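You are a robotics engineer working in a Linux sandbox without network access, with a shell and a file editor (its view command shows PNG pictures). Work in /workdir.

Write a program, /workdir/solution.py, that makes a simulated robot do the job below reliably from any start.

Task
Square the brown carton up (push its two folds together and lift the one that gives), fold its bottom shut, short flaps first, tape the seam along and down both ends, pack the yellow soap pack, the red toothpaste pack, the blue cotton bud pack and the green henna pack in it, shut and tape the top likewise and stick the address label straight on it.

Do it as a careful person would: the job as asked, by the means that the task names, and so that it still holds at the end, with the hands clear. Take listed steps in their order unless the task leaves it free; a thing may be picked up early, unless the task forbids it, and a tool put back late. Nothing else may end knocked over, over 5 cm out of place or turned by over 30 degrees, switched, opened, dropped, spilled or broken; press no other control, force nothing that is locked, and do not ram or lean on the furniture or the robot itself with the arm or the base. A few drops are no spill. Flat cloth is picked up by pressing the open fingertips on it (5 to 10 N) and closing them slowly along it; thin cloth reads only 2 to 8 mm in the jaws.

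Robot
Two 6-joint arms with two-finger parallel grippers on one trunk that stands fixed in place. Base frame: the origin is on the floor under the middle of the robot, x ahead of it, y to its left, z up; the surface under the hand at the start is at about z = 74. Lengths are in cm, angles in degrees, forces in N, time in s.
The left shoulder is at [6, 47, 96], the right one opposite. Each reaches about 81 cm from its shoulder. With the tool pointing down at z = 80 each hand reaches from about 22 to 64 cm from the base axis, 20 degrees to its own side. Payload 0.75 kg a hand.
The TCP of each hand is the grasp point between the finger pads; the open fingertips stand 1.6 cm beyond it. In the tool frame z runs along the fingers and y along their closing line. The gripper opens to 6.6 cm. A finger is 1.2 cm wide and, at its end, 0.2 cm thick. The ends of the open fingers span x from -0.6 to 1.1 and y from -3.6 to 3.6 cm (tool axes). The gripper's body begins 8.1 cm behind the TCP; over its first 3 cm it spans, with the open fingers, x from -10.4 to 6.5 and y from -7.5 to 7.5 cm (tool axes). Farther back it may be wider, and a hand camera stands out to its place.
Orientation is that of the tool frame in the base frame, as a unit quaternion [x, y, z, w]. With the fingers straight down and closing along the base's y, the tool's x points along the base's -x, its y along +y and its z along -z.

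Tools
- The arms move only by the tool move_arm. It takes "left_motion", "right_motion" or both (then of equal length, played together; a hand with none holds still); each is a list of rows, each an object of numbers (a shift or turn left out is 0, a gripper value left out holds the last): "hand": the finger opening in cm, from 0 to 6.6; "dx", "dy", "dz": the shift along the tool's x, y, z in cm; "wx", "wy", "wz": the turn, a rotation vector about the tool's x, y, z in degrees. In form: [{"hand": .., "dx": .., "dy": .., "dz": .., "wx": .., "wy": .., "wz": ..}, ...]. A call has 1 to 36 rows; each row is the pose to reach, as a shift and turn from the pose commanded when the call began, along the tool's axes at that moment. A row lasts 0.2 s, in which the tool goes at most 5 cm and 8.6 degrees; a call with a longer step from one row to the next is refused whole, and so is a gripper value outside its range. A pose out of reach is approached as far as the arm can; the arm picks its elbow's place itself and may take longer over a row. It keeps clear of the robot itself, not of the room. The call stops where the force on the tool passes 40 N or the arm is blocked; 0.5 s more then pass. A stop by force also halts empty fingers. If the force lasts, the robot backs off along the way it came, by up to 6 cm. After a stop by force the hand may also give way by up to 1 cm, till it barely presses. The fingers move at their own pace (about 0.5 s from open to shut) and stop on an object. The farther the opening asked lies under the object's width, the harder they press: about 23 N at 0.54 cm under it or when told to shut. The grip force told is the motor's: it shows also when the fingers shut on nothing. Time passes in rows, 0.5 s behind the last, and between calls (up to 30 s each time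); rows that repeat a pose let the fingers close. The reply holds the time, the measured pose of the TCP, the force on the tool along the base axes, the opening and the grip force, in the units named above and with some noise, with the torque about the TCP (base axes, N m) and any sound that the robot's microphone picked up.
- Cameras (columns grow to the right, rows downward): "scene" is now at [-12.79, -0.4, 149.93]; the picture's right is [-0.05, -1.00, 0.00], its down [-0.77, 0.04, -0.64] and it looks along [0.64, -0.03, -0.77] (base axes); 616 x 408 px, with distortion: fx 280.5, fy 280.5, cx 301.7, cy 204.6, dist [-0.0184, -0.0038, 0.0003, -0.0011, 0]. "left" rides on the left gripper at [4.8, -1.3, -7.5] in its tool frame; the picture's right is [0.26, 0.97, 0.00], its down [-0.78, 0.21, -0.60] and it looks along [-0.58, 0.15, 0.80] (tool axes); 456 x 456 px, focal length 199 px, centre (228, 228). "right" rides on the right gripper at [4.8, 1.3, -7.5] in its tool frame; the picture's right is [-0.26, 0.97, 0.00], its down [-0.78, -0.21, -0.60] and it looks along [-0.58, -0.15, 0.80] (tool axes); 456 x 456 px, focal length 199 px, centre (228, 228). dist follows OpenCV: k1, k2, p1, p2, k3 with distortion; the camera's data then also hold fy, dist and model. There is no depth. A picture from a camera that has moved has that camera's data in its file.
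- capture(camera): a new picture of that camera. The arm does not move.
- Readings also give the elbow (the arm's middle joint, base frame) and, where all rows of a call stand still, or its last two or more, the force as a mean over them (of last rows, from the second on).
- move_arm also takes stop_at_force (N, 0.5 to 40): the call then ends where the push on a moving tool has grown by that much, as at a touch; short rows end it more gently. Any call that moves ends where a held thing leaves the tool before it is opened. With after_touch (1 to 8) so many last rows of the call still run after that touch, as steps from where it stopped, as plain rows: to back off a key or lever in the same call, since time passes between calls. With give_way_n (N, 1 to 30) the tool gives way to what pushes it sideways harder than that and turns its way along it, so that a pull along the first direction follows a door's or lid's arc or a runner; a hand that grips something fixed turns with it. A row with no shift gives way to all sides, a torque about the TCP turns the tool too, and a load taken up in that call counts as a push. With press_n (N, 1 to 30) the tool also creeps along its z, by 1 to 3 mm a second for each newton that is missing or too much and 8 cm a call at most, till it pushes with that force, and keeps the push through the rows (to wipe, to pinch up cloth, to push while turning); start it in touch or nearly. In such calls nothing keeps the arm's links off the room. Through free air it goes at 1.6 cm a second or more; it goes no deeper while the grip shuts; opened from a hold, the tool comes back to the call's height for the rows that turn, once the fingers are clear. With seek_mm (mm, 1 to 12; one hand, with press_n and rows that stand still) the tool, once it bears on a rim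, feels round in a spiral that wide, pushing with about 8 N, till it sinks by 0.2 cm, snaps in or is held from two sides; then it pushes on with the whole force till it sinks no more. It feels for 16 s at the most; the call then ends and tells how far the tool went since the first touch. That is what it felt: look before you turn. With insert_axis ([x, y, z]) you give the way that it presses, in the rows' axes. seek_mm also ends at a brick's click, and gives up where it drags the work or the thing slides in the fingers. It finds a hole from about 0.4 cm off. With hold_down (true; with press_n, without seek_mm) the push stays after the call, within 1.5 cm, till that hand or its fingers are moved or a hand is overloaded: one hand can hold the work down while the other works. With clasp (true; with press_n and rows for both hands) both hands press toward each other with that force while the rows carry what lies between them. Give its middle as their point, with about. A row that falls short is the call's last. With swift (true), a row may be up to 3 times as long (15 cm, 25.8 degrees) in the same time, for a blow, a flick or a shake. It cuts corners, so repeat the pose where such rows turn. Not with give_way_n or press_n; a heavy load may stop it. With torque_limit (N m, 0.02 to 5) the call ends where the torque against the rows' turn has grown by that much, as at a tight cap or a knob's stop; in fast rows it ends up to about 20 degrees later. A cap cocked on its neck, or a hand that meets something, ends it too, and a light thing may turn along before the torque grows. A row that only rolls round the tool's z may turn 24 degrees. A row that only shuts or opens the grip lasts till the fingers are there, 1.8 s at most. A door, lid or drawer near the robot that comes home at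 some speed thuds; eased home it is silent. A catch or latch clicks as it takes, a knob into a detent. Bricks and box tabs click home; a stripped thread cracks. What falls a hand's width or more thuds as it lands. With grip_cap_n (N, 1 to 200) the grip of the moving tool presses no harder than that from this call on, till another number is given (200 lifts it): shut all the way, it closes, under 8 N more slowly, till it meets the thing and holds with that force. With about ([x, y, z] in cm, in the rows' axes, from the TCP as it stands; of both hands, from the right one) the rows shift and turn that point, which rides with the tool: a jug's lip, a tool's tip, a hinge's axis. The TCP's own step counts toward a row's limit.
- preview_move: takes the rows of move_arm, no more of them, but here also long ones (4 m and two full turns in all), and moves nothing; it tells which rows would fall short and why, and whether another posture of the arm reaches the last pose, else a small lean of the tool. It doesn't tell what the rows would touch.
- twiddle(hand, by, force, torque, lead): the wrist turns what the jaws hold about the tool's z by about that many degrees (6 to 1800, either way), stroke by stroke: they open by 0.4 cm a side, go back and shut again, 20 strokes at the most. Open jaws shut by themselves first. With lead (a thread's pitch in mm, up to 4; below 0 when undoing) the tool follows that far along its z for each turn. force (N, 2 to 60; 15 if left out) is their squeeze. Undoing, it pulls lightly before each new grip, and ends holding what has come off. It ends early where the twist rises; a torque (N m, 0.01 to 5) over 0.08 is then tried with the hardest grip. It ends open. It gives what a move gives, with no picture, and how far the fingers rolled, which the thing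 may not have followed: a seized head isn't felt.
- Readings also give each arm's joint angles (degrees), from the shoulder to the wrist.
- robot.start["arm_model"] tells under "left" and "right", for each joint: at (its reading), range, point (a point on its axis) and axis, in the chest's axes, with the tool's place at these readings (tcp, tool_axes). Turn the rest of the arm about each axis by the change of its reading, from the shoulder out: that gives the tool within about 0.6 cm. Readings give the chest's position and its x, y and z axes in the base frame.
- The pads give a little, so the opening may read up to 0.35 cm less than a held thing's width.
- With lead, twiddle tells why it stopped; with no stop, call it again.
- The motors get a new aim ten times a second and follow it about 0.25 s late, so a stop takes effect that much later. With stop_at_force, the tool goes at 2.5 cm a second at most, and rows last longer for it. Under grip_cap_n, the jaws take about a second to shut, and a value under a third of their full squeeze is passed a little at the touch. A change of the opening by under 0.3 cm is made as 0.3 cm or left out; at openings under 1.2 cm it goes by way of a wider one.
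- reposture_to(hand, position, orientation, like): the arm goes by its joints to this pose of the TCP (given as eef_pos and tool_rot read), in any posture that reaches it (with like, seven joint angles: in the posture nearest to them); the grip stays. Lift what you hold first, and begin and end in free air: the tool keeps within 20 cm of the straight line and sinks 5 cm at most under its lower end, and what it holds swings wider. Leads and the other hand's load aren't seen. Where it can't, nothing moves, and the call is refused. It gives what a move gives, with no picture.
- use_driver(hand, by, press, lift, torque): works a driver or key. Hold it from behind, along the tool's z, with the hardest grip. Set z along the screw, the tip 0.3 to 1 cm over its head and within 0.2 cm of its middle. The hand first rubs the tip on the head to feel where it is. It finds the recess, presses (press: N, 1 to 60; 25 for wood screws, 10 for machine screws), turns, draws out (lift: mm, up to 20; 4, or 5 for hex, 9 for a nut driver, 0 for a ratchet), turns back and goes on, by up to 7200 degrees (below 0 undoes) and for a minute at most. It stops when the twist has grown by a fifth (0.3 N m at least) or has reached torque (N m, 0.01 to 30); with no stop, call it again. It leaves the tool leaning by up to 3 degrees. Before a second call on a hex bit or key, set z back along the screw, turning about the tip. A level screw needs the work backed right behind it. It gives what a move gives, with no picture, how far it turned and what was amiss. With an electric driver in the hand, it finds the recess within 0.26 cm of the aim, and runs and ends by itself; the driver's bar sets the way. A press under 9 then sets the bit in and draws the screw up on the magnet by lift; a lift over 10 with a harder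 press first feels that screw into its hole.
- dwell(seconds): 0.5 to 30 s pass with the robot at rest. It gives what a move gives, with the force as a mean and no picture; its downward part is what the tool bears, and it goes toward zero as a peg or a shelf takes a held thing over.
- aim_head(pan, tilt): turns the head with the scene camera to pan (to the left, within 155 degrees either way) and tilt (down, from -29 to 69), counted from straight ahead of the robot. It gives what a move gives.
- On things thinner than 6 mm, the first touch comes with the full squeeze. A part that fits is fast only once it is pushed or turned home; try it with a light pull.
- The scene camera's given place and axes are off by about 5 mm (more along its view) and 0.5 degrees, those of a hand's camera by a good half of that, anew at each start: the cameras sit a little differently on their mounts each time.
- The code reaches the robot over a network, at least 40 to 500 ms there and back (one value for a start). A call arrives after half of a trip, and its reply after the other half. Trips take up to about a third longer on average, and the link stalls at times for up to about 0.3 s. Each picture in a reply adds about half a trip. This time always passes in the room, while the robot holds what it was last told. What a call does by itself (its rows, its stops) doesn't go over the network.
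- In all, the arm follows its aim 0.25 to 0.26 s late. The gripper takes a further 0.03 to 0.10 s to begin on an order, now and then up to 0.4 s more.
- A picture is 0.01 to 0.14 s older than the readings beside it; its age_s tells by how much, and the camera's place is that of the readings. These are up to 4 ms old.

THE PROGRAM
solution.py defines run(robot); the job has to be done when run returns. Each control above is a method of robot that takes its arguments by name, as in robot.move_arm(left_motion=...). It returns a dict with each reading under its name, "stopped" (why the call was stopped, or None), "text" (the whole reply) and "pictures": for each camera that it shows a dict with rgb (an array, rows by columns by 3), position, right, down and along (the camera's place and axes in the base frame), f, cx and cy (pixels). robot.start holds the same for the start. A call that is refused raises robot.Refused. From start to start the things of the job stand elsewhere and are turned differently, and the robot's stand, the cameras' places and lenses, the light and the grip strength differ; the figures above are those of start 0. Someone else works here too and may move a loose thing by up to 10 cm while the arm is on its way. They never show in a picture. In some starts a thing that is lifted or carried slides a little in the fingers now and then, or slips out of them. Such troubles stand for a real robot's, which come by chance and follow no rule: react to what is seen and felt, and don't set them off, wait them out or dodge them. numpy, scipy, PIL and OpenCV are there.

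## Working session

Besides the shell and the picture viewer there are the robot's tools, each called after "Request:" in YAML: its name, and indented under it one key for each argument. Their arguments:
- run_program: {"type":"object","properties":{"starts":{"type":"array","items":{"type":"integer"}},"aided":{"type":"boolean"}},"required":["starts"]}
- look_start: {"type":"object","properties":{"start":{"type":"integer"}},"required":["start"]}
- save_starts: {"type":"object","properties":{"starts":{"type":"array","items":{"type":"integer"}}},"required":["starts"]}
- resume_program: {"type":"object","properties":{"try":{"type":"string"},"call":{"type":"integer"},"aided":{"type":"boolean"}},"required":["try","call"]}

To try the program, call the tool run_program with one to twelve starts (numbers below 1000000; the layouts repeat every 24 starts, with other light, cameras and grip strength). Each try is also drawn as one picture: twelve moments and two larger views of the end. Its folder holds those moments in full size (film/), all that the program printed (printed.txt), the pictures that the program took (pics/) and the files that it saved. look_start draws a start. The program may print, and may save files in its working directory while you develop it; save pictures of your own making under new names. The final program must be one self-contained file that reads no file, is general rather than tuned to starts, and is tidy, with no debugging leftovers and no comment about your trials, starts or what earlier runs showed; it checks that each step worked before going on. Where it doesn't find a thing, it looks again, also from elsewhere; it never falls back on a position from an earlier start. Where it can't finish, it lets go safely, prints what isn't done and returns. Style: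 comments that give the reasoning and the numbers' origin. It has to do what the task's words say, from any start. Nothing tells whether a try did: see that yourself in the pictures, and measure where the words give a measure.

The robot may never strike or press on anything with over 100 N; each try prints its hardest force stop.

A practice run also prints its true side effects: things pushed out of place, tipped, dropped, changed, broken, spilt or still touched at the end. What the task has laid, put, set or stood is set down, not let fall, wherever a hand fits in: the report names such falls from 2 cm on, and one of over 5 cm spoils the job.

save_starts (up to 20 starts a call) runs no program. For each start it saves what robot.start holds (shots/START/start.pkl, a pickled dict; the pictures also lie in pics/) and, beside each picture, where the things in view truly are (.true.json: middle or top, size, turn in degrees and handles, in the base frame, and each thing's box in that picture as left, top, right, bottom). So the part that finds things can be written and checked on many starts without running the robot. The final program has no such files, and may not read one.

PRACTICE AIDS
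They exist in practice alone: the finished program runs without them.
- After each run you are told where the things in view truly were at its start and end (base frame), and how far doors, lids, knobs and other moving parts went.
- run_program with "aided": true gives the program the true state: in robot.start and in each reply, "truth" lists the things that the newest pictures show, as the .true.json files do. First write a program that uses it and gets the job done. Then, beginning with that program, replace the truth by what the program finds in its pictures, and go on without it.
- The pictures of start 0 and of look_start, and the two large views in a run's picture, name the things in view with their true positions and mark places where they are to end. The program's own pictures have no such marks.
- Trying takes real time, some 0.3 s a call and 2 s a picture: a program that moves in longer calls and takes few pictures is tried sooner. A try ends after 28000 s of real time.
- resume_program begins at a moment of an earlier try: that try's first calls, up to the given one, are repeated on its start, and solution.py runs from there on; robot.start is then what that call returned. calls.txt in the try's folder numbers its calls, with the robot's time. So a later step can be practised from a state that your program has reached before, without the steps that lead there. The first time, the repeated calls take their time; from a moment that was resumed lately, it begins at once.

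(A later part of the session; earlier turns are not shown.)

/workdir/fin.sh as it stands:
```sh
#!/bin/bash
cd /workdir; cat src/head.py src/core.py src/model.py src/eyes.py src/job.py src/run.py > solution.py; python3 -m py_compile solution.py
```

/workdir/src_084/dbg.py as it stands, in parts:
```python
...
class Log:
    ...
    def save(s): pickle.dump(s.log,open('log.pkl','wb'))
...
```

```bash
cd /workdir && cat src/eyes.py | sed -n 1,260p
```

```text
# ---------------------------------------------------------------- seeing

# Colours against the table's white, as measured in the pictures: log red/green, log green/blue, their
# spread, and the least and greatest brightness.
PALETTE = {"white": (0, 0, 0.05, 0.36, 9), "dark": (-0.03, -0.04, 0.08, 0, 0.33),
           "card": (0.2, 0.29, 0.045, 0.12, 0.7), "board": (0.09, 0.23, 0.035, 0.4, 9),
           "tape": (0.4, 0.72, 0.1, 0.12, 9), "red": (0.95, 0.08, 0.22, 0.08, 9),
           "yellow": (0.15, 0.88, 0.12, 0.25, 9), "cream": (0.1, 0.52, 0.07, 0.3, 9),
           "green": (-0.5, 0.5, 0.2, 0.1, 9), "blue": (-0.45, -0.3, 0.16, 0.36, 9), "navy": (-0.35, -0.55, 0.14, 0, 0.38)}


class View:
    """A picture and its camera. white: the table's colour in that camera; found here if not given."""

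    def __init__(self, picture, white=None):
        self.origin = vec(*picture["position"])
        self.axes = np.array([picture[k] for k in ("right", "down", "along")], float).T
        self.focal = vec(picture["f"], picture.get("fy", picture["f"]))
        self.middle = vec(picture["cx"], picture["cy"])
        self.dist = vec(*picture.get("dist", (0,) * 5))
        rgb = cv2.GaussianBlur(np.asarray(picture["rgb"], np.float32), (0, 0), 0.7)
        if white is None:
            table = sample(rgb, self.pixels(np.mgrid[36:66, -28:22, TABLE:TABLE + 1].reshape(3, -1).T))
            least = table.min(1)
            white = np.median(table[least >= np.percentile(least[least > 0], 88)], axis=0)
        self.white = white
        self.rgb = rgb / np.float32(white)
        self.bright = self.rgb.mean(2)
        r, g, b = np.log(self.rgb + 0.02).transpose(2, 0, 1)
        grain = (0.012 / (self.rgb[..., 1] + 0.02)) ** 2
        odds = {}
        for name, (rg, gb, spread, least, most) in PALETTE.items():
            outside = np.maximum(0, np.maximum(least - self.bright, self.bright - most))
            variance = spread ** 2 + grain
            odds[name] = np.exp(-((r - g - rg) ** 2 + (g - b - gb) ** 2) / (2 * variance) - (outside / 0.05) ** 2) / variance
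        total = sum(odds.values()) + 0.01
        self.share = {name: (odd / total).astype(np.float32) for name, odd in odds.items()}

    def pixels(self, points):
        local = (points - self.origin) @ self.axes
        flat = local[..., :2] / np.maximum(local[..., 2:], 0.5)
        k1, k2, p1, p2, _ = self.dist
        r2 = np.minimum((flat ** 2).sum(-1, keepdims=True), 3)
        slant = p1 * flat[..., 1:] + p2 * flat[..., :1]
        return (flat * (1 + k1 * r2 + k2 * r2 ** 2 + 2 * slant) + r2 * vec(p2, p1)) * self.focal + self.middle

    def on_level(self, pixel, z):
        """Roughly the point at the height z that a pixel shows."""
        ray = self.axes @ np.r_[(pixel - self.middle) / self.focal, 1]
        return self.origin + ray * (z - self.origin[2]) / ray[2]

    def moved(self, origin, axes):
        other = copy.copy(self)
        other.origin, other.axes = origin, axes
        return other

    def evidence(self, **weights):
        return sum(np.float32(weight) * self.share[name] for name, weight in weights.items())


def sample(image, pixels):
    at = np.float32(pixels).reshape(len(pixels), -1, 2)
    return cv2.remap(image, at, None, cv2.INTER_LINEAR).reshape(pixels.shape[:-1] + image.shape[2:])


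def climb(score, start, steps, rounds=2):
    """The values near start with the highest score. steps: how far off each may well be."""
    best, steps = vec(*start), vec(*steps)
    for k in range(rounds):
        corners = np.vstack([np.zeros(len(best)), np.eye(len(best)) * (-0.5) ** k])
        found = minimize(lambda z: -score(best + z * steps), corners[0], method="Nelder-Mead",
                         options=dict(initial_simplex=corners, xatol=0.02, fatol=1e9, maxfev=70 * len(best)))
        best = best + found.x * steps
    return best


class Window:
    """The part of a view round some points, enlarged so that a fraction of a pixel counts."""

    def __init__(self, view, points, margin, zoom, *maps):
        self.view, self.zoom = view, zoom
        at, size = view.pixels(points.reshape(-1, 3)), view.bright.shape[::-1]
        self.low = np.clip(at.min(0) - margin, 0, np.subtract(size, 4)).astype(int)
        (x0, y0), (x1, y1) = self.low, np.clip(at.max(0) + margin, self.low + 4, size).astype(int)
        self.maps = [cv2.resize(image[y0:y1, x0:x1], None, fx=zoom, fy=zoom) for image in maps]

    def paint(self, parts, numbers=None):
        """Which of the convex parts, each given by its corners, covers each pixel; later ones lie on top."""
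        canvas = np.zeros(self.maps[0].shape, np.uint8)
        for corners, number in zip(parts, numbers or [1] * len(parts)):
            at = (self.view.pixels(corners) - self.low + 0.5) * self.zoom - 0.5
            cv2.fillConvexPoly(canvas, cv2.convexHull(np.int32(at * 16)), number, shift=4)
        return canvas

    def score(self, parts, numbers=None):
        """The evidence under the parts, in pixels of the picture. A part's number tells its map, from 1 on."""
        canvas = self.paint(parts, numbers)
        return sum(cv2.mean(image, mask)[0] * cv2.countNonZero(mask) for image, mask in
                   ((image, np.uint8(canvas == k + 1)) for k, image in enumerate(self.maps))) / self.zoom ** 2


def outline(view, parts, inside, reach, spacing=6):
    """Looks for the true outline of convex parts within reach pixels of where they are thought to be. Gives
    points on the parts' outline, where each is seen, and the outline's normal there. inside: a map that
    is 1 on the thing, -1 on what may lie round it and 0 on what may hide it."""
    points, normals = [], []
    for corners in parts:
        at = view.pixels(corners)
        ring = cv2.convexHull(np.float32(at), returnPoints=False)[:, 0]
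        for a, b in zip(ring, np.roll(ring, -1)):
            n = min(round(np.linalg.norm(at[b] - at[a]) / spacing), 100)
            points += [corners[a] + (corners[b] - corners[a]) * (k + 0.5) / n for k in range(n)]
            normals += [unit((at[b] - at[a])[::-1] * (1, -1)) for _ in range(n)]
    points, normals = np.reshape(points, (-1, 3)), np.reshape(normals, (-1, 2))
    at = view.pixels(points)
    window = Window(view, points, 9999, 2, inside)
    beyond = sample(window.paint(parts), 2 * (at + 1.2 * normals) + 0.5) == 0
    steps = np.arange(-reach - 3, reach + 3.1, 0.5)
    lines = at[:, None] + steps[:, None] * normals[:, None]
    colour, belongs = sample(view.rgb, lines), sample(inside, lines)
    # Each place on a line is judged by the colours 2 px to either side, and then set on the steepest change.
    clear = np.minimum(belongs[:, :-8], -belongs[:, 8:])
    slope = np.linalg.norm(colour[:, 5:-3] - colour[:, 3:-5], axis=2)
    merit = (clear > 0.4) * slope * np.exp(-0.5 * (steps[4:-4] / reach) ** 2)
    best = merit[:, 2:-2].argmax(1)[:, None] + np.arange(5)
    weights = np.take_along_axis(slope, best, 1) ** 3 + 1e-12
    shift = (steps[4:-4][best] * weights).sum(1) / weights.sum(1)
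    found = beyond & (merit[:, 2:-2].max(1) > 0)
    return points[found], (at + shift[:, None] * normals)[found], normals[found]


class CartonFinder:
    """Fits the carton's panels to a scene picture: they must cover what has the card's colour, and their
    visible edges must lie on steps in brightness."""

    # Of each wall and its two flaps; an edge that two panels share counts half for each.
    SHARES = np.tile([0.5, 0.5, 0.5, 0.5] + 2 * [0.5, 1, 1, 1], 4)[:, None]

    def __init__(self, view, clutter=None, dark=-0.3):
        self.view = view
        # The card's inner face has the colour of the packs' board, so it counts once the board is known as clutter.
        self.card = view.evidence(card=1, white=-1, board=-0.3 if clutter is None else 1, dark=dark)
        if clutter is not None:
            self.card[clutter] = np.minimum(self.card[clutter], 0)
        shade = np.log(view.bright + 0.03)
        self.slope = np.dstack([cv2.Sobel(shade, -1, *way) / 8 for way in ((1, 0), (0, 1))])

    def edges(self, panels):
        corner, a, b = panels.transpose(1, 0, 2)
        starts, runs = np.stack([corner, corner + b, corner, corner + a], 1), np.stack([a, a, b, b], 1)
        points = (starts[:, :, None] + runs[:, :, None] * np.linspace(0.05, 0.95, 12)[:, None]).reshape(-1, 3)
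        # A point is hidden where the ray to it passes through a panel well in front of it.
        normal = np.cross(a, b)
        inverse = np.linalg.inv(np.stack([a, b, normal / np.linalg.norm(normal, axis=1, keepdims=True)], 1))
        eye, rays = (self.view.origin - corner)[:, None] @ inverse, (points - self.view.origin) @ inverse
        way = -eye[..., 2] / rays[..., 2]
        hit = np.abs(eye[..., :2] + way[..., None] * rays[..., :2] - 0.5).max(-1) < 0.5
        seen = ~(hit & (way < 0.992)).any(0).reshape(-1, 12)
        at = self.view.pixels(points).reshape(-1, 12, 2)
        run = (at[:, -1] - at[:, 0]) / 11
        length = np.linalg.norm(run, axis=1, keepdims=True) + 1e-6
        step = np.abs(sample(self.slope, at) @ (run[:, ::-1] * (1, -1) / length)[..., None])[..., 0]
        # The edges of a panel that is seen edge-on fall together, and must not claim the same step again.
        facing = np.repeat(np.clip(np.abs(eye[..., 2]) / 14, 0.2, 1), 4)[:, None]
        return (self.SHARES * facing * seen * length * (step / (step + 0.04) - 0.3)).sum()

    def fit(self, expected, loose=(), rough=False):
        """The carton that fits best near the expected one, and its score. loose: the flaps that may have moved."""
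        window = Window(self.view, expected.corners(), 60, 1 if rough else 2, self.card)
        lying = expected.stance == LYING

        def build(values):
            x, y, yaw, corner, *flaps = values
            # Flat, the walls stand at 2 degrees to each other; a few more would only be fitted to their shadow.
            return expected.but(x=x, y=y, yaw=yaw, corner=2 if corner < 9 else min(corner, 135), flaps=flaps)

        def score(values, edges=4):
            box = build(values)
            # What can't be seen stays as expected.
            doubt = np.abs(np.subtract(box.flaps, expected.flaps)).sum() + (0 if lying else 4 * abs(box.corner - expected.corner))
            return window.score(box.corners()) + (edges and edges * self.edges(box.panels())) - 0.8 * doubt

        def adjust(values, which, steps, **how):
            def changed(part):
                result = values.copy()
                result[which] = part
                return result
            return changed(climb(lambda part: score(changed(part), **how), values[which], steps, 1))

        values = vec(expected.x, expected.y, expected.yaw, expected.corner, *expected.flaps)
        values = adjust(values, [0, 1, 2], (3, 3, 10), edges=0)
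        for reach in () if rough else (3, 1, 0.5):
            for k in loose:
                values = max((np.r_[values[:4 + k], angle, values[5 + k:]] for angle in (values[4 + k], *range(-75, 120, 6))), key=score)
                values = adjust(values, [4 + k], [3])
            values = adjust(values, [0, 1, 2, 3], reach * vec(0.5, 0.5, 2, 6 if lying else 1.5))
        return build(values), score(values)

    def search(self, *kinds):
        """The best fit to any of these kinds of carton, wherever it is."""
        count, _, stats, middles = cv2.connectedComponentsWithStats(np.uint8(cv2.blur(self.card, (9, 9)) > 0.3))
        # Of the card-coloured patches, the carton is the largest over the table in front of the robot.
        places = [self.view.on_level(middle, TABLE + 3) for middle in middles]
        patches = [k for k in range(1, count) if 15 < places[k][0] < 70 and abs(places[k][1]) < 32]
        if not patches:
            raise Trouble("the carton is not to be seen")
        middle = middles[max(patches, key=lambda k: stats[k, cv2.CC_STAT_AREA])]
        guesses = []
        for kind in kinds:
            if kind.stance == LYING:
                shapes = [kind.but(corner=corner) for corner in (2, 28, 60, 90)]
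            else:
                # Long flaps come to rest spread, straight up or half shut.
                rests = ((-48, -48), (-48, 0), (-48, 54), (0, -48), (-8, -8), (54, 54))
                shapes = [kind] + [kind.but(flaps=(*kind.flaps[:2], *long)) for long in rests]
                shapes += [kind.but(flaps=(kind.flaps[NEAR], 100, *long)) for long in rests if kind.flaps[FAR] < 60]
            for shape in shapes:
                for by in (0, -30, 30, -65, 65):
                    guess = shape.but(yaw=shape.yaw + by)
                    shift = self.view.on_level(middle, guess.centre[2]) - guess.centre
                    guesses.append(self.fit(guess.but(x=guess.x + shift[0], y=guess.y + shift[1]), rough=True))
        fits = []
        for stance in {kind.stance for kind in kinds}:
            best = sorted((fit for fit in guesses if fit[0].stance == stance), key=lambda fit: -fit[1])[:5]
            fits += [self.fit(guess, () if stance == LYING else (LEFT, RIGHT, NEAR, FAR)) for guess, _ in best]
        return max(fits, key=lambda fit: fit[1])

    def misfit(self, box):
        """The share of the carton's outline that is not card, plus the card round it that it leaves out."""
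        corners = box.corners()
        window = Window(self.view, corners, 15, 1, self.card)
        covered, card = window.paint(corners) > 0, window.maps[0]
        return (np.maximum(card, 0)[~covered].sum() + np.maximum(-card - 0.3, 0)[covered].sum()) / max(covered.sum(), 1)


def plan(edge, z):
    """A grid over the table at the height z, 0.3 cm fine."""
    return np.mgrid[edge - 2:edge + 48:0.3, -75:75:0.3, z:z + 1][..., 0].transpose(1, 2, 0)


def patches(view, image, z, edge, least, most):
    """The middles of a map's patches over the table, if they lie at the height z, and have an area within these limits."""
    cells = plan(edge, z)
    outlines = cv2.findContours(np.uint8(sample(image, view.pixels(cells)) > 0.5), cv2.RETR_LIST, cv2.CHAIN_APPROX_NONE)[0]
    return [cells[points[:, 0, 1], points[:, 0, 0]].mean(0) for points in outlines if least < 0.09 * cv2.contourArea(points) < most]


def lay(view, parts, maps, centre, yaw, numbers=None, leeway=1.5):
    """Shifts and turns a thing on its level until its parts lie on their colours. Gives its middle, its
    direction, and the mean evidence under it."""
    def placed(values):
        return [part @ turn(UP, values[2]).T + vec(*values[:2], centre[2]) for part in parts]
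    start = vec(*centre[:2], yaw)
    scale = view.focal[0] / np.linalg.norm(centre - view.origin)
    window = Window(view, np.concatenate(placed(start)), 4 * leeway * scale, 3 if scale < 6 else 1, *maps)
    best = climb(lambda values: window.score(placed(values), numbers), start, leeway * vec(1, 1, 7))
    area = cv2.countNonZero(window.paint(placed(best))) / window.zoom ** 2
    return vec(*best[:2], centre[2]), best[2], window.score(placed(best), numbers) / max(area, 1)
```

```bash
cd /workdir && d=runs/084_start72; wc -l $d/calls.txt; ls $d/pics | grep png | tr '\n' ' ' | cut -c1-3500; echo; awk '{print}' $d/calls.txt | grep -n dwell
```

```text
484 runs/084_start72/calls.txt
000_left.png 000_right.png 000_scene.png 004_scene.png 005_scene.png 009_left.png 013_left.png 017_left.png 021_left.png 025_left.png 031_right.png 035_right.png 039_right.png 043_right.png 047_right.png 050_scene.png 051_scene.png 052_scene.png 053_scene.png 054_scene.png 055_scene.png 056_scene.png 059_scene.png 065_scene.png 067_scene.png 093_scene.png 095_scene.png 117_scene.png 121_scene.png 133_scene.png 135_scene.png 145_scene.png 147_scene.png 155_scene.png 157_scene.png 159_scene.png 160_scene.png 162_right.png 164_right.png 173_right.png 176_right.png 187_right.png 190_right.png 192_right.png 203_right.png 209_scene.png 214_scene.png 225_scene.png 230_scene.png 237_scene.png 238_scene.png 240_left.png 242_left.png 249_scene.png 251_scene.png 258_left.png 261_scene.png 263_left.png 265_left.png 272_scene.png 274_scene.png 281_left.png 284_scene.png 286_left.png 288_left.png 295_scene.png 297_scene.png 304_left.png 307_scene.png 309_left.png 311_left.png 318_scene.png 320_scene.png 327_left.png 330_scene.png 335_scene.png 345_scene.png 347_scene.png 369_scene.png 374_scene.png 384_scene.png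 388_scene.png 394_scene.png 396_scene.png 427_scene.png 429_scene.png 431_scene.png 432_scene.png 434_right.png 436_right.png 442_right.png 445_right.png 457_right.png 460_right.png 462_right.png 475_right.png 481_scene.png 485_scene.png 495_scene.png 496_scene.png 499_right.png 507_scene.png 520_scene.png 

6:6 17.6 s dwell
9:9 22.1 s dwell
12:12 31.1 s dwell
15:15 35.4 s dwell
18:18 42.2 s dwell
22:22 55.0 s dwell
25:25 59.4 s dwell
28:28 68.3 s dwell
31:31 72.6 s dwell
34:34 79.3 s dwell
70:70 144.2 s dwell
86:86 177.3 s dwell
125:125 294.3 s dwell
320:320 692.5 s dwell
372:372 841.0 s dwell
386:386 890.1 s dwell
```

```bash
cd /workdir && sed -n 260,489p src/eyes.py; ls -t v | head -5
```

```text
    return vec(*best[:2], centre[2]), best[2], window.score(placed(best), numbers) / max(area, 1)


def snap(view, parts, maps, origin, axes, spread, reaches):
    """Shifts and turns a thing until its parts' outlines fit the picture. spread: how far it may well be
    off, in cm and degrees along its own axes. Gives its origin and axes, and how many outline points fit."""
    def pose(x):
        return origin + axes @ x[:3], axes @ rotation(x[3:])

    def seen_from(x):
        p, R = pose(x)
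        return view.moved((view.origin - p) @ R, R.T @ view.axes)

    def misses(x):
        return ((seen_from(x).pixels(points) - seen) * normals).sum(1)

    x = np.zeros(6)
    for reach in reaches:
        points, seen, normals = map(np.concatenate, zip(*(outline(seen_from(x), [part], image, reach) for part, image in zip(parts, maps))))
        noise = max(1, reach / 4)
        x = least_squares(lambda x: np.r_[np.arcsinh(2 * misses(x) / noise) / 2, x / spread], x, x_scale=spread, max_nfev=8).x
    return *pose(x), np.sum(np.abs(misses(x)) < 1)


class Eyes:
    def __init__(self, arms):
        self.arms = arms
        self.white = {}
        self.clutter = self.edge = None
        # How each camera truly sits against what is told of it: shift and turn, a hand's in its tool frame.
        self.error = {camera: np.zeros(6) for camera in ("scene", *SIDE)}
        self.mount = {}
        for side in SIDE:
            (p, R), picture = arms.reading(side), arms.last["pictures"][side]
            self.mount[side] = R.T @ (picture["position"] - p), R.T @ np.transpose([picture[k] for k in ("right", "down", "along")])

    def shot(self, camera):
        """A picture with the camera's place as told, and for a hand the joint readings that go with it."""
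        view = View(self.arms.picture(camera), self.white.get(camera))
        self.white[camera] = view.white
        if camera == "scene":
            return camera, view, None
        origin, axes = self.mount[camera]
        R = view.axes @ axes.T
        return camera, view, self.arms.angles(camera, (view.origin - R @ origin, R))

    def placed(self, shot, error, offset):
        camera, view, angles = shot
        shift, swing = error[camera][:3], rotation(error[camera][3:])
        if camera == "scene":
            return view.moved(view.origin + shift, swing @ view.axes)
        (p, R, _), (origin, axes) = arm_chain(camera, angles + offset[camera]), self.mount[camera]
        return view.moved(p + R @ (origin + shift), R @ swing @ axes)

    def view(self, camera="scene"):
        return self.placed(self.shot(camera), self.error, self.arms.offset)

    def calibrate(self, shots, box):
        """Finds the joints' offsets and the cameras' errors with which the flat carton's outline fits all
        the pictures at once. Returns the share of the outline that then fits to a pixel."""
        # What each unknown may well be: the carton's place, three cameras' errors, two arms' offsets.
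        spread = np.r_[2, 2, 2, [0.35] * 3, [0.35] * 3, 2 * [0.3, 0.3, 0.6, 0.3, 0.3, 0.3], 2 * [1, 0.5, 0.5, 3, 3, 3]]
        middle = box.corners().mean((0, 1))

        def unpack(x):
            return dict(zip(self.error, x[3:21].reshape(3, 6))), dict(zip(SIDE, x[21:].reshape(2, 6)))

        def views(x):
            # Moving the cameras against the carton comes to the same as moving the carton.
            back = turn(UP, -x[2])
            placed = [self.placed(shot, *unpack(x)) for shot in shots]
            return [view.moved(middle + back @ (view.origin - middle - vec(*x[:2], 0)), back @ view.axes) for view in placed]

        def misses(x):
            return np.concatenate([((view.pixels(points) - seen) * normals).sum(1) for view, (points, seen, normals) in zip(views(x), found)])

        x = np.zeros(len(spread))
        for reach in (25, 12, 5, 3):
            found = [outline(view, box.corners(), view.evidence(card=1, board=1, white=-1), reach) for view in views(x)]
            noise = max(1.5, reach / 3)
            x = least_squares(lambda x: np.r_[np.arcsinh(3 * misses(x) / noise) / 3, x / spread], x, x_scale=spread, max_nfev=6).x
        self.error, offset = unpack(x)
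        for side in SIDE:
            self.arms.correct(side, offset[side])
        return np.mean(np.abs(misses(x)) < 1)

    # ------------------------------------------------------------ the carton

    def flat_carton(self):
        """Finds the carton as it lies at first, and notes all else that has a colour as clutter."""
        view = self.view()
        finder = CartonFinder(view)
        box, _ = finder.search(Carton(LYING, 40, 0, -90, corner=2))
        own = Window(view, box.centre, 9999, 1, view.bright).paint(box.corners())
        coloured = np.uint8(view.evidence(white=1, dark=1) < 0.5)
        self.clutter = cv2.dilate(coloured, np.ones((5, 5))) > cv2.dilate(own, np.ones((7, 7)))
        return box

    def carton(self, expected, loose=(), *others):
        """The carton, as expected or, if that fits badly, anywhere and perhaps like one of the others."""
        self.latest = self.view()
        finder = CartonFinder(self.latest, self.clutter)
        # Upright and open, or bottom up and shut, it has nearly the same outline, so both are always tried.
        fit = finder.fit(expected, loose)
        fit = max([fit] + [finder.fit(other.but(x=at.x, y=at.y, yaw=at.yaw), loose) for other in others for at in (other, fit[0])],
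                  key=lambda fit: fit[1])
        if finder.misfit(fit[0]) > 0.045:
            wider = finder.search(expected, *others)
            if wider[1] > fit[1] + 100:
                fit = wider
        return fit[0]

    def still_there(self, box):
        """The hands are in the picture, so only a clearly better fit elsewhere counts as a move."""
        self.latest = self.view()
        finder = CartonFinder(self.latest, self.clutter, dark=0)
        found, _ = finder.fit(box, rough=True)
        window = Window(self.latest, box.corners(), 60, 1, finder.card)
        return found.near(box, 0.8, 3) or window.score(found.corners()) < window.score(box.corners()) + 200

    def taped(self, box):
        """Whether the last look at the carton showed tape all along its seam and down its near wall. Tape
        raises log red/blue over the card's beside it by 0.7, but by only 0.3 where it mirrors the table."""
        def redness(middle, way, *across):
            points = middle + np.multiply.outer((-1, 0, 1), way)[:, None] + np.multiply.outer(across, box.n)
            red, _, blue = sample(self.latest.rgb, self.latest.pixels(points)).mean((0, 1)) + 0.02
            return math.log(red / blue)

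        places = [(box.top + along * box.u, box.u, 0.35) for along in range(-9, 10, 3)]
        places.append((box.top - (LENGTH / 2 + CARD) * box.u - 2 * UP, UP / 2, 0.15))
        return all(redness(middle, way, -1, -0.5, 0, 0.5, 1) > redness(middle, way, -6, -5, 5, 6) + least for middle, way, least in places)

    def table_edge(self):
        """Where the bright table top begins, ahead of the robot."""
        view = self.view()
        xs, ys = np.arange(18, 50, 0.25), np.arange(-30, 25)
        at = view.pixels(np.stack(np.broadcast_arrays(xs, ys[:, None], TABLE), 2))
        bright = sample(view.bright * view.share["white"], at)
        # Its front face shows about half as bright.
        top = cv2.erode(np.uint8(bright > 0.7), np.ones((1, 5)), anchor=(0, 0))
        first = xs[top.argmax(1)][top.any(1)]
        if not len(first):
            raise Trouble("the table is not to be seen")
        self.edge = np.percentile(first, 30)
        return self.edge

    # ------------------------------------------------------------ the other things

    def pack(self, name, camera, near=None):
        """A pack's middle, direction and size as it lies, anywhere or near an earlier sighting."""
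        *size, colour = PACKS[name]
        view = self.view(camera)
        # From close by, the yellow pack's shaded sides look orange.
        own = view.evidence(yellow=1, cream=1, tape=0.6 if near else 0) if colour == "yellow" else view.share[colour]
        # Its white band and the glare on its gloss tell nothing, as the table is white too.
        others = {other[3]: 0.5 for other in PACKS.values() if other[3] != colour}
        image = own - view.evidence(board=1, card=0.7, white=0.05, **others) * (view.bright < 0.85)
        if near:
            guesses = [near]
        else:
            top = size[0] * size[1]
            whole = cv2.morphologyEx(own, cv2.MORPH_CLOSE, np.ones((4, 4)))
            guesses = [(middle - 0.8 * UP, yaw, size) for middle in patches(view, whole, BOARD + size[2] / 2 + 0.8, self.edge, 0.6 * top, 2.8 * top)
                       for yaw in (0, 60, 120) if middle[1] > -25]
        fits = [(*lay(view, [block(0, *size)], [image], centre, yaw), size) for centre, yaw, size in guesses]
        centre, yaw, fit, size = max(fits, key=lambda fit: fit[2], default=(0, 0, 0, 0))
        return (centre, yaw if near else wrap(yaw + 30, 180) - 30, size) if fit > 0.2 else None

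    def packed(self, name, box, z):
        """Whether the left hand's camera sees the pack's colour inside the carton, at about the height z."""
        view = self.view("left")
        inside = np.mgrid[-LENGTH / 2:LENGTH / 2:0.25, -WIDTH / 2:WIDTH / 2:0.25].transpose(1, 2, 0) @ (box.u, box.n)
        return sample(view.share[PACKS[name][3]], view.pixels(vec(box.x, box.y, z) + inside)).sum() * 0.25 ** 2 > 3

    def gun(self, camera, near=None):
        """The lying tape gun's middle and direction, anywhere or near an earlier sighting."""
        view = self.view(camera)
        plain = view.evidence(white=1, dark=0.5, card=0.5, board=0.5)
        maps = view.evidence(tape=1, yellow=1) - plain - view.share["red"], view.share["red"] - plain - view.share["tape"]
        guesses = [near] if near else [(hub - 2.4 * UP - turn(UP, yaw) @ ROLL.mean(0), yaw) for yaw in range(-90, 91, 45)
                                       for hub in patches(view, view.share["red"], BOARD + GUN_HALF + 2.4, self.edge, 15, 60) if hub[1] < 5]
        centre, yaw, fit = max((lay(view, [ROLL, HUB, HANDLE], maps, *guess, [1, 2, 2]) for guess in guesses),
                               key=lambda fit: fit[2], default=(0, 0, 0))
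        return (centre, yaw) if fit > 0.5 else None

    def held_gun(self, roller, axes):
        """The roller's place and the gun's axes in the right hand's frame, from about these; None if it is gone."""
        camera, view, _ = self.shot("right")
        origin, mount = self.mount[camera]
        view = view.moved(origin + self.error[camera][:3], rotation(self.error[camera][3:]) @ mount)
        red, roll = view.share["red"], view.evidence(tape=1, yellow=1, card=1)
        maps = view.evidence(tape=1, yellow=1, red=1, card=0.5, white=-1), red - roll, red - roll - view.evidence(white=1, dark=1)
        origin, axes, count = snap(view, (ROLL, HUB, HANDLE), maps, roller - axes @ ROLLER, axes,
                                   vec(1, 1, 1, 8, 5, 5), (45, 30, 20, 10, 5, 3))
        return (origin + axes @ ROLLER, axes) if count > 70 else None

    def label(self, camera, near=None):
        """The label's middle and direction on its feeder, anywhere or near an earlier sighting."""
        view = self.view(camera)
        paper = np.clip((view.bright - 0.35) / 0.25, 0, 1) * view.share["white"]
        # Unlike the white table, the label has its feeder's dark rim all round it.
        sizes, maps = (np.add(LABEL, 1.4), LABEL), [2 - 4 * paper, 2 * paper - 1]
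        if not near:
            cells = plan(self.edge, FEEDER)[:, :200]
            around = np.mgrid[-9:9.1:0.3, -9:9.1:0.3].transpose(1, 2, 0)
            found = []
            for yaw in range(-35, 36, 7):
                outer, inner = ((np.abs(around @ turn(UP, yaw)[:2, :2]) < np.divide(size, 2)).all(2) for size in sizes)
                match = sum(cv2.filter2D(sample(image, view.pixels(cells)), -1, np.float32(part))
                            for image, part in zip(maps, (outer & ~inner, inner)))
                found.append((match.max(), cells.reshape(-1, 3)[match.argmax()], yaw))
            near = max(found, key=lambda place: place[0])[1:]
        centre, yaw, fit = lay(view, [block(0, *size, 0) for size in sizes], maps, *near, [1, 2], leeway=0.7)
        return (centre, yaw) if fit > 0.7 else None

    def paper_over(self, box):
        """Where the last picture of the carton shows paper before its top; past its edge the table would pass for that."""
        view = self.latest
        paper = view.evidence(white=1, card=-1, tape=-1, board=-1) * (view.bright > 0.3)
        return paper * Window(view, box.top, 9999, 1, paper).paint([box.top + block(0, LENGTH, WIDTH, 0) @ turn(UP, box.yaw).T])

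    def held_label(self, tip, box):
        """Whether the label hangs from that fingertip over the carton."""
        hanging = block(0, *LABEL, 0) @ turn([0, 1, 0], 30).T
        return lay(self.latest, [hanging], [self.paper_over(box)], tip + 3.8 * box.u - 2.2 * UP, box.yaw, leeway=0.7)[2] > 0.3

    def label_on(self, box):
        """The label's middle and direction on the carton."""
        centre, yaw, fit = lay(self.latest, [block(0, *LABEL, 0)], [self.paper_over(box)], box.top - 3 * box.n, box.yaw)
        return (centre, yaw) if fit > 0.4 else None
t.png
cal.png
b.png
a.png
t2.png
```

```bash
cd /workdir && d=runs/084_start72; sed -n 300,345p $d/calls.txt; python3 - <<'P'
from PIL import Image
d='/workdir/runs/084_start72/pics/'
ims=[Image.open(d+f'{n}_scene.png').crop((200,110,460,340)).resize((650,575),Image.LANCZOS) for n in (345,347,369)]
W=Image.new('RGB',(650*3,575))
for i,im in enumerate(ims): W.paste(im,(650*i,0))
W.save('/workdir/v/t.png')
P
```

```text
300 644.0 s reposture_to
301 645.5 s reposture_to
302 647.5 s move_arm
303 647.8 s capture
304 650.4 s move_arm
305 652.6 s move_arm
306 656.0 s move_arm
307 658.6 s move_arm
308 660.8 s move_arm
309 663.6 s move_arm
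310 665.2 s reposture_to
311 666.8 s reposture_to
312 669.4 s move_arm
313 669.6 s capture
314 675.6 s move_arm
315 675.9 s capture
316 677.5 s move_arm
317 681.9 s move_arm
318 684.9 s move_arm
319 686.7 s move_arm
320 692.5 s dwell
321 696.2 s move_arm
322 699.2 s move_arm
323 700.9 s reposture_to
324 702.7 s move_arm
325 704.9 s move_arm
326 709.2 s move_arm
327 710.1 s move_arm
328 711.5 s move_arm
329 713.9 s move_arm
330 718.3 s move_arm
331 719.7 s move_arm
332 721.6 s move_arm
333 723.3 s move_arm
334 725.1 s reposture_to
335 727.7 s move_arm
336 728.0 s capture
337 744.4 s move_arm
338 746.0 s reposture_to
339 747.6 s reposture_to
340 749.9 s move_arm
341 750.1 s capture
342 752.6 s move_arm
343 754.7 s move_arm
344 757.5 s move_arm
345 760.1 s move_arm
```

View /workdir/v/t.png

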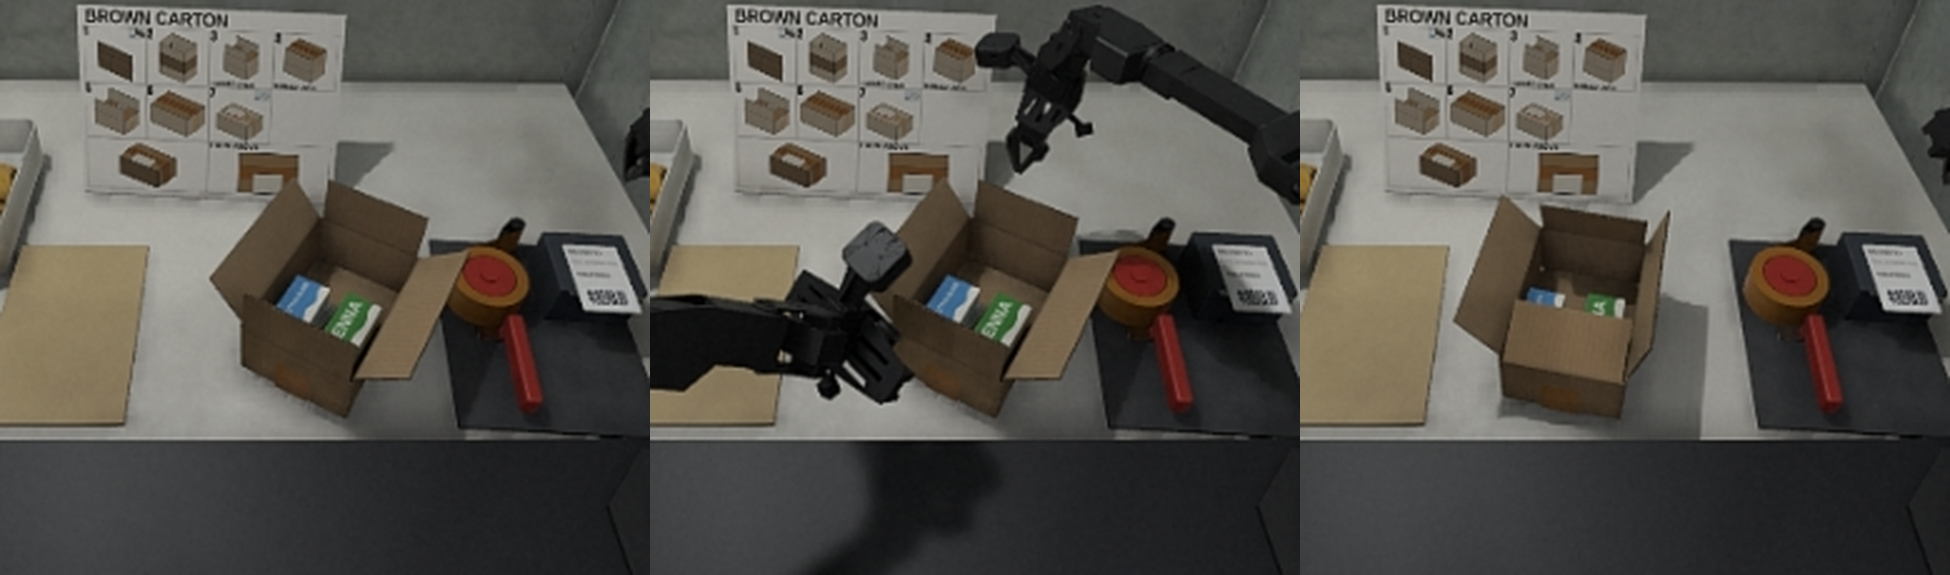

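```bash
cd /workdir && ./fin.sh && cp -r src src_087 && grep -n "truth\|pickle\|open(\|VERB\|import" solution.py; python3 -m pyflakes solution.py 2>/dev/null; wc -l solution.py
```

```text
9:import copy
10:import math
11:from contextlib import suppress
12:from functools import partial
13:import numpy as np
14:import cv2
15:from scipy.spatial.transform import Rotation as Rot
16:from scipy.optimize import least_squares, minimize
1855 solution.py
```

Request:
run_program:
  starts: [100,101,102,103,104,105,106,107,108,109,110,111]

```text
start 100: the program ran to its end; ended at 898 s after 447 calls; force stops 0; side effects: none; picture: runs/087_start100/film.png
truly, at the start (base frame, cm): yellow soap pack middle [41.5, 26.0, 76.4], turned -2.0 degrees; brown carton inside top [43.0, 6.0, 81.8], turned -102.0 degrees; red toothpaste pack middle [44.0, 35.0, 76.4], turned -2.0 degrees; blue cotton bud pack middle [59.2, 34.6, 76.6], turned -2.0 degrees; green henna pack middle [56.5, 25.6, 76.5], turned -2.0 degrees; address label middle [56.2, -45.8, 82.3], turned -82.0 degrees; brown carton back bottom flap middle [35.6, -7.8, 75.1], turned to 0.0 degrees (shut 90.0, open 0.0); brown carton back wall middle [44.1, -9.6, 75.1], turned to 178.0 degrees (shut 90.0, open 0.0); brown carton front bottom flap middle [38.7, 6.9, 74.2], turned to 0.0 degrees (shut 90.0, open 0.0); brown carton back top flap middle [52.6, -11.3, 75.1], turned to 0.0 degrees (shut 90.0, open 0.0); brown carton left bottom flap middle [39.7, 10.2, 74.8], turned to 0.0 degrees (shut 90.0, open 0.0); brown carton left wall middle [47.8, 8.6, 74.8], turned to 2.0 degrees (shut 90.0, open 0.0); beige parts board middle [50.1, 29.8, 74.4], turned -92.0 degrees; brown carton front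 top flap middle [55.6, 3.4, 74.2], turned to 0.0 degrees (shut 90.0, open 0.0); brown carton left top flap middle [55.9, 6.9, 74.8], turned to 0.0 degrees (shut 90.0, open 0.0); red tape gun middle [50.7, -32.6, 77.7], turned 8.0 degrees
truly, at the end (base frame, cm): brown carton middle [42.0, -15.6, 79.0], turned 179.0 degrees; yellow soap pack middle [41.2, -4.8, 76.2], turned -6.0 degrees; red toothpaste pack middle [39.7, -11.3, 76.3], turned -2.0 degrees; blue cotton bud pack middle [40.3, -4.6, 79.6], turned -7.0 degrees; green henna pack middle [39.6, -11.3, 79.6], turned -1.0 degrees; address label middle [43.0, -11.0, 84.0], turned -90.0 degrees; red tape gun middle [51.1, -32.8, 77.7], turned 8.0 degrees; black parts board middle [51.7, -39.3, 74.4], turned -82.0 degrees; label feeder middle [58.8, -45.4, 78.5], turned -82.0 degrees; brown carton front top flap middle [42.1, -11.8, 83.8], turned to 90.3 degrees (shut 90.0, open 0.0); beige parts board middle [50.1, 29.8, 74.4], turned -92.0 degrees; brown carton right top flap middle [34.7, -7.7, 83.4], turned to 90.0 degrees (shut 90.0, open 0.0); brown carton left top flap middle [49.6, -8.1, 82.5], turned to 104.5 degrees (shut 90.0, open 0.0); brown carton front bottom flap middle [42.1, -11.8, 74.2], turned to 90.0 degrees (shut 90.0, open 0.0); brown carton back top flap middle [42.1, -4.0, 83.8], turned to 90.1 degrees (shut 90.0, open 0.0); brown carton left wall middle [53.3, -8.1, 79.0], turned to 89.4 degrees (shut 90.0, open 0.0)
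truly, parts that move: brown carton back bottom flap turns from 90 (shut) to 0 (open) degrees: 0 at the start, 0 to 91.5 on the way, 90 at the end; brown carton back wall turns from 90 (shut) to 0 (open) degrees: 178 at the start, 45 to 178 on the way, 90.6 at the end; brown carton front bottom flap turns from 90 (shut) to 0 (open) degrees: 0 at the start, 0 to 91.2 on the way, 90 at the end; brown carton back top flap turns from 90 (shut) to 0 (open) degrees: 0 at the start, -101.5 to 91 on the way, 90.1 at the end; brown carton left bottom flap turns from 90 (shut) to 0 (open) degrees: 0 at the start, 0 to 172 on the way, 89.7 at the end; brown carton left wall turns from 90 (shut) to 0 (open) degrees: 2 at the start, 2 to 135 on the way, 89.4 at the end; brown carton front top flap turns from 90 (shut) to 0 (open) degrees: 0 at the start, -100.1 to 91.4 on the way, 90.3 at the end; brown carton left top flap turns from 90 (shut) to 0 (open) degrees: 0 at the start, 0 to 172 on the way, 104.5 at the end
The carton is packed, taped and labelled.

start 101: the program ran to its end; ended at 904 s after 433 calls; force stops 0; side effects: none; picture: runs/087_start101/film.png
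truly, at the start (base frame, cm): brown carton middle [45.8, 5.7, 74.2], turned -76.0 degrees; yellow soap pack middle [42.7, 26.1, 76.4], turned 0.0 degrees; brown carton inside top [41.8, 4.7, 81.8], turned -76.0 degrees; red toothpaste pack middle [45.1, 35.1, 76.4], turned 0.0 degrees; blue cotton bud pack middle [60.3, 35.0, 76.6], turned 0.0 degrees; green henna pack middle [57.7, 26.0, 76.5], turned 0.0 degrees; address label middle [55.3, -46.7, 82.3], turned -85.0 degrees; brown carton back bottom flap middle [41.1, -11.0, 75.1], turned to 0.0 degrees (shut 90.0, open 0.0); beige parts board middle [51.3, 30.0, 74.4], turned -90.0 degrees; brown carton front bottom flap middle [37.5, 3.6, 74.2], turned to 0.0 degrees (shut 90.0, open 0.0); brown carton left wall middle [45.0, 9.1, 74.8], turned to 2.0 degrees (shut 90.0, open 0.0); brown carton back wall middle [49.5, -8.9, 75.1], turned to 178.0 degrees (shut 90.0, open 0.0); brown carton left bottom flap middle [37.0, 7.1, 74.8], turned to 0.0 degrees (shut 90.0, open 0.0); brown carton left top flap middle [53.0, 11.1, 74.8], turned to 0.0 degrees (shut 90.0, open 0.0); brown carton front top flap middle [54.2, 7.8, 74.2], turned to 0.0 degrees (shut 90.0, open 0.0); brown carton back top flap middle [57.8, -6.8, 75.1], turned to 0.0 degrees (shut 90.0, open 0.0)
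truly, at the end (base frame, cm): brown carton middle [42.2, -15.3, 79.0], turned 179.0 degrees; yellow soap pack middle [40.9, -3.9, 76.2], turned -5.0 degrees; red toothpaste pack middle [40.4, -11.0, 76.3], turned -3.0 degrees; blue cotton bud pack middle [40.3, -2.9, 79.6], turned -6.0 degrees; green henna pack middle [39.5, -10.7, 79.6], turned -3.0 degrees; address label middle [43.3, -11.2, 84.0], turned -92.0 degrees; red tape gun middle [51.2, -34.0, 77.7], turned 3.0 degrees; black parts board middle [51.2, -40.1, 74.4], turned -85.0 degrees; label feeder middle [57.9, -46.5, 78.5], turned -85.0 degrees; brown carton front top flap middle [42.3, -11.5, 83.8], turned to 90.3 degrees (shut 90.0, open 0.0); brown carton right top flap middle [34.8, -7.3, 83.4], turned to 90.0 degrees (shut 90.0, open 0.0); brown carton left top flap middle [49.7, -7.9, 82.5], turned to 104.1 degrees (shut 90.0, open 0.0); beige parts board middle [51.3, 30.0, 74.4], turned -90.0 degrees; brown carton front bottom flap middle [42.3, -11.5, 74.2], turned to 90.0 degrees (shut 90.0, open 0.0); brown carton back top flap middle [42.1, -3.7, 83.8], turned to 90.2 degrees (shut 90.0, open 0.0); brown carton left wall middle [53.4, -7.8, 79.0], turned to 88.4 degrees (shut 90.0, open 0.0)
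truly, parts that move: brown carton back bottom flap turns from 90 (shut) to 0 (open) degrees: 0 at the start, 0 to 91 on the way, 90 at the end; brown carton front bottom flap turns from 90 (shut) to 0 (open) degrees: 0 at the start, 0 to 90.9 on the way, 90 at the end; brown carton left wall turns from 90 (shut) to 0 (open) degrees: 2 at the start, 2 to 135 on the way, 88.4 at the end; brown carton back wall turns from 90 (shut) to 0 (open) degrees: 178 at the start, 45 to 178 on the way, 91.6 at the end; brown carton left bottom flap turns from 90 (shut) to 0 (open) degrees: 0 at the start, 0 to 172 on the way, 89.7 at the end; brown carton left top flap turns from 90 (shut) to 0 (open) degrees: 0 at the start, 0 to 172 on the way, 104.1 at the end; brown carton front top flap turns from 90 (shut) to 0 (open) degrees: 0 at the start, -97.5 to 91.4 on the way, 90.3 at the end; brown carton back top flap turns from 90 (shut) to 0 (open) degrees: 0 at the start, -101.2 to 90.7 on the way, 90.2 at the end
The carton is packed, taped and labelled.

start 102: the program ran to its end; ended at 887 s after 428 calls; force stops 0; side effects: none; picture: runs/087_start102/film.png
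truly, at the start (base frame, cm): brown carton middle [42.7, 2.2, 74.2], turned -83.0 degrees; yellow soap pack middle [35.3, 21.8, 76.4], turned 0.0 degrees; brown carton inside top [38.5, 1.6, 81.8], turned -83.0 degrees; red toothpaste pack middle [37.6, 30.8, 76.4], turned 0.0 degrees; blue cotton bud pack middle [52.8, 30.8, 76.6], turned 0.0 degrees; green henna pack middle [50.3, 21.8, 76.5], turned 0.0 degrees; address label middle [46.1, -46.7, 82.3], turned -90.0 degrees; beige parts board middle [43.8, 25.8, 74.4], turned -90.0 degrees; brown carton back bottom flap middle [36.0, -13.8, 75.1], turned to 0.0 degrees (shut 90.0, open 0.0); brown carton front bottom flap middle [34.1, 1.1, 74.2], turned to 0.0 degrees (shut 90.0, open 0.0); brown carton left bottom flap middle [34.1, 4.6, 74.8], turned to 0.0 degrees (shut 90.0, open 0.0); brown carton back wall middle [44.6, -12.7, 75.1], turned to 178.0 degrees (shut 90.0, open 0.0); brown carton left wall middle [42.2, 5.6, 74.8], turned to 2.0 degrees (shut 90.0, open 0.0); brown carton back top flap middle [53.2, -11.6, 75.1], turned to 0.0 degrees (shut 90.0, open 0.0); brown carton front top flap middle [51.2, 3.3, 74.2], turned to 0.0 degrees (shut 90.0, open 0.0); brown carton left top flap middle [50.4, 6.7, 74.8], turned to 0.0 degrees (shut 90.0, open 0.0)
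truly, at the end (base frame, cm): brown carton middle [42.6, -15.6, 79.0], turned 179.0 degrees; yellow soap pack middle [40.6, -4.4, 76.2], turned -5.0 degrees; brown carton inside top [42.7, -7.9, 74.8], turned 179.0 degrees; red toothpaste pack middle [40.2, -11.5, 76.3], turned -1.0 degrees; blue cotton bud pack middle [40.9, -3.1, 79.6], turned -4.0 degrees; green henna pack middle [39.9, -11.0, 79.6], turned -1.0 degrees; address label middle [42.3, -10.9, 84.0], turned -91.0 degrees; red tape gun middle [43.6, -32.3, 77.7], turned 1.0 degrees; label feeder middle [48.7, -46.7, 78.5], turned -90.0 degrees; black parts board middle [42.6, -39.7, 74.4], turned -90.0 degrees; brown carton front top flap middle [42.6, -11.8, 83.8], turned to 90.3 degrees (shut 90.0, open 0.0); brown carton right top flap middle [35.1, -7.7, 83.4], turned to 90.0 degrees (shut 90.0, open 0.0); brown carton left top flap middle [50.0, -8.2, 82.5], turned to 104.1 degrees (shut 90.0, open 0.0); beige parts board middle [43.8, 25.8, 74.4], turned -90.0 degrees; brown carton front bottom flap middle [42.6, -11.8, 74.2], turned to 90.0 degrees (shut 90.0, open 0.0); yellow t-shirt middle [66.9, 46.2, 77.4], its own corners (two of the hem, then the upper outer ends) [[62.9, 44.1, 74.5], [66.6, 43.9, 74.6], [73.2, 38.3, 74.5], [66.7, 52.3, 77.8]], the middle of its top edge [71.5, 48.5, 74.6], 19% lying open
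truly, parts that move: brown carton back bottom flap turns from 90 (shut) to 0 (open) degrees: 0 at the start, 0 to 90.9 on the way, 90 at the end; brown carton front bottom flap turns from 90 (shut) to 0 (open) degrees: 0 at the start, 0 to 90.8 on the way, 90 at the end; brown carton left bottom flap turns from 90 (shut) to 0 (open) degrees: 0 at the start, 0 to 172 on the way, 89.7 at the end; brown carton back wall turns from 90 (shut) to 0 (open) degrees: 178 at the start, 45 to 178 on the way, 91.8 at the end; brown carton left wall turns from 90 (shut) to 0 (open) degrees: 2 at the start, 2 to 135 on the way, 88.2 at the end; brown carton back top flap turns from 90 (shut) to 0 (open) degrees: 0 at the start, -102 to 90.6 on the way, 90.1 at the end; brown carton front top flap turns from 90 (shut) to 0 (open) degrees: 0 at the start, -98.6 to 91.2 on the way, 90.3 at the end; brown carton left top flap turns from 90 (shut) to 0 (open) degrees: 0 at the start, 0 to 172 on the way, 104.1 at the end
The carton is packed, taped and labelled.

start 103: the program ran to its end; ended at 903 s after 429 calls; force stops 0; side effects: none; picture: runs/087_start103/film.png
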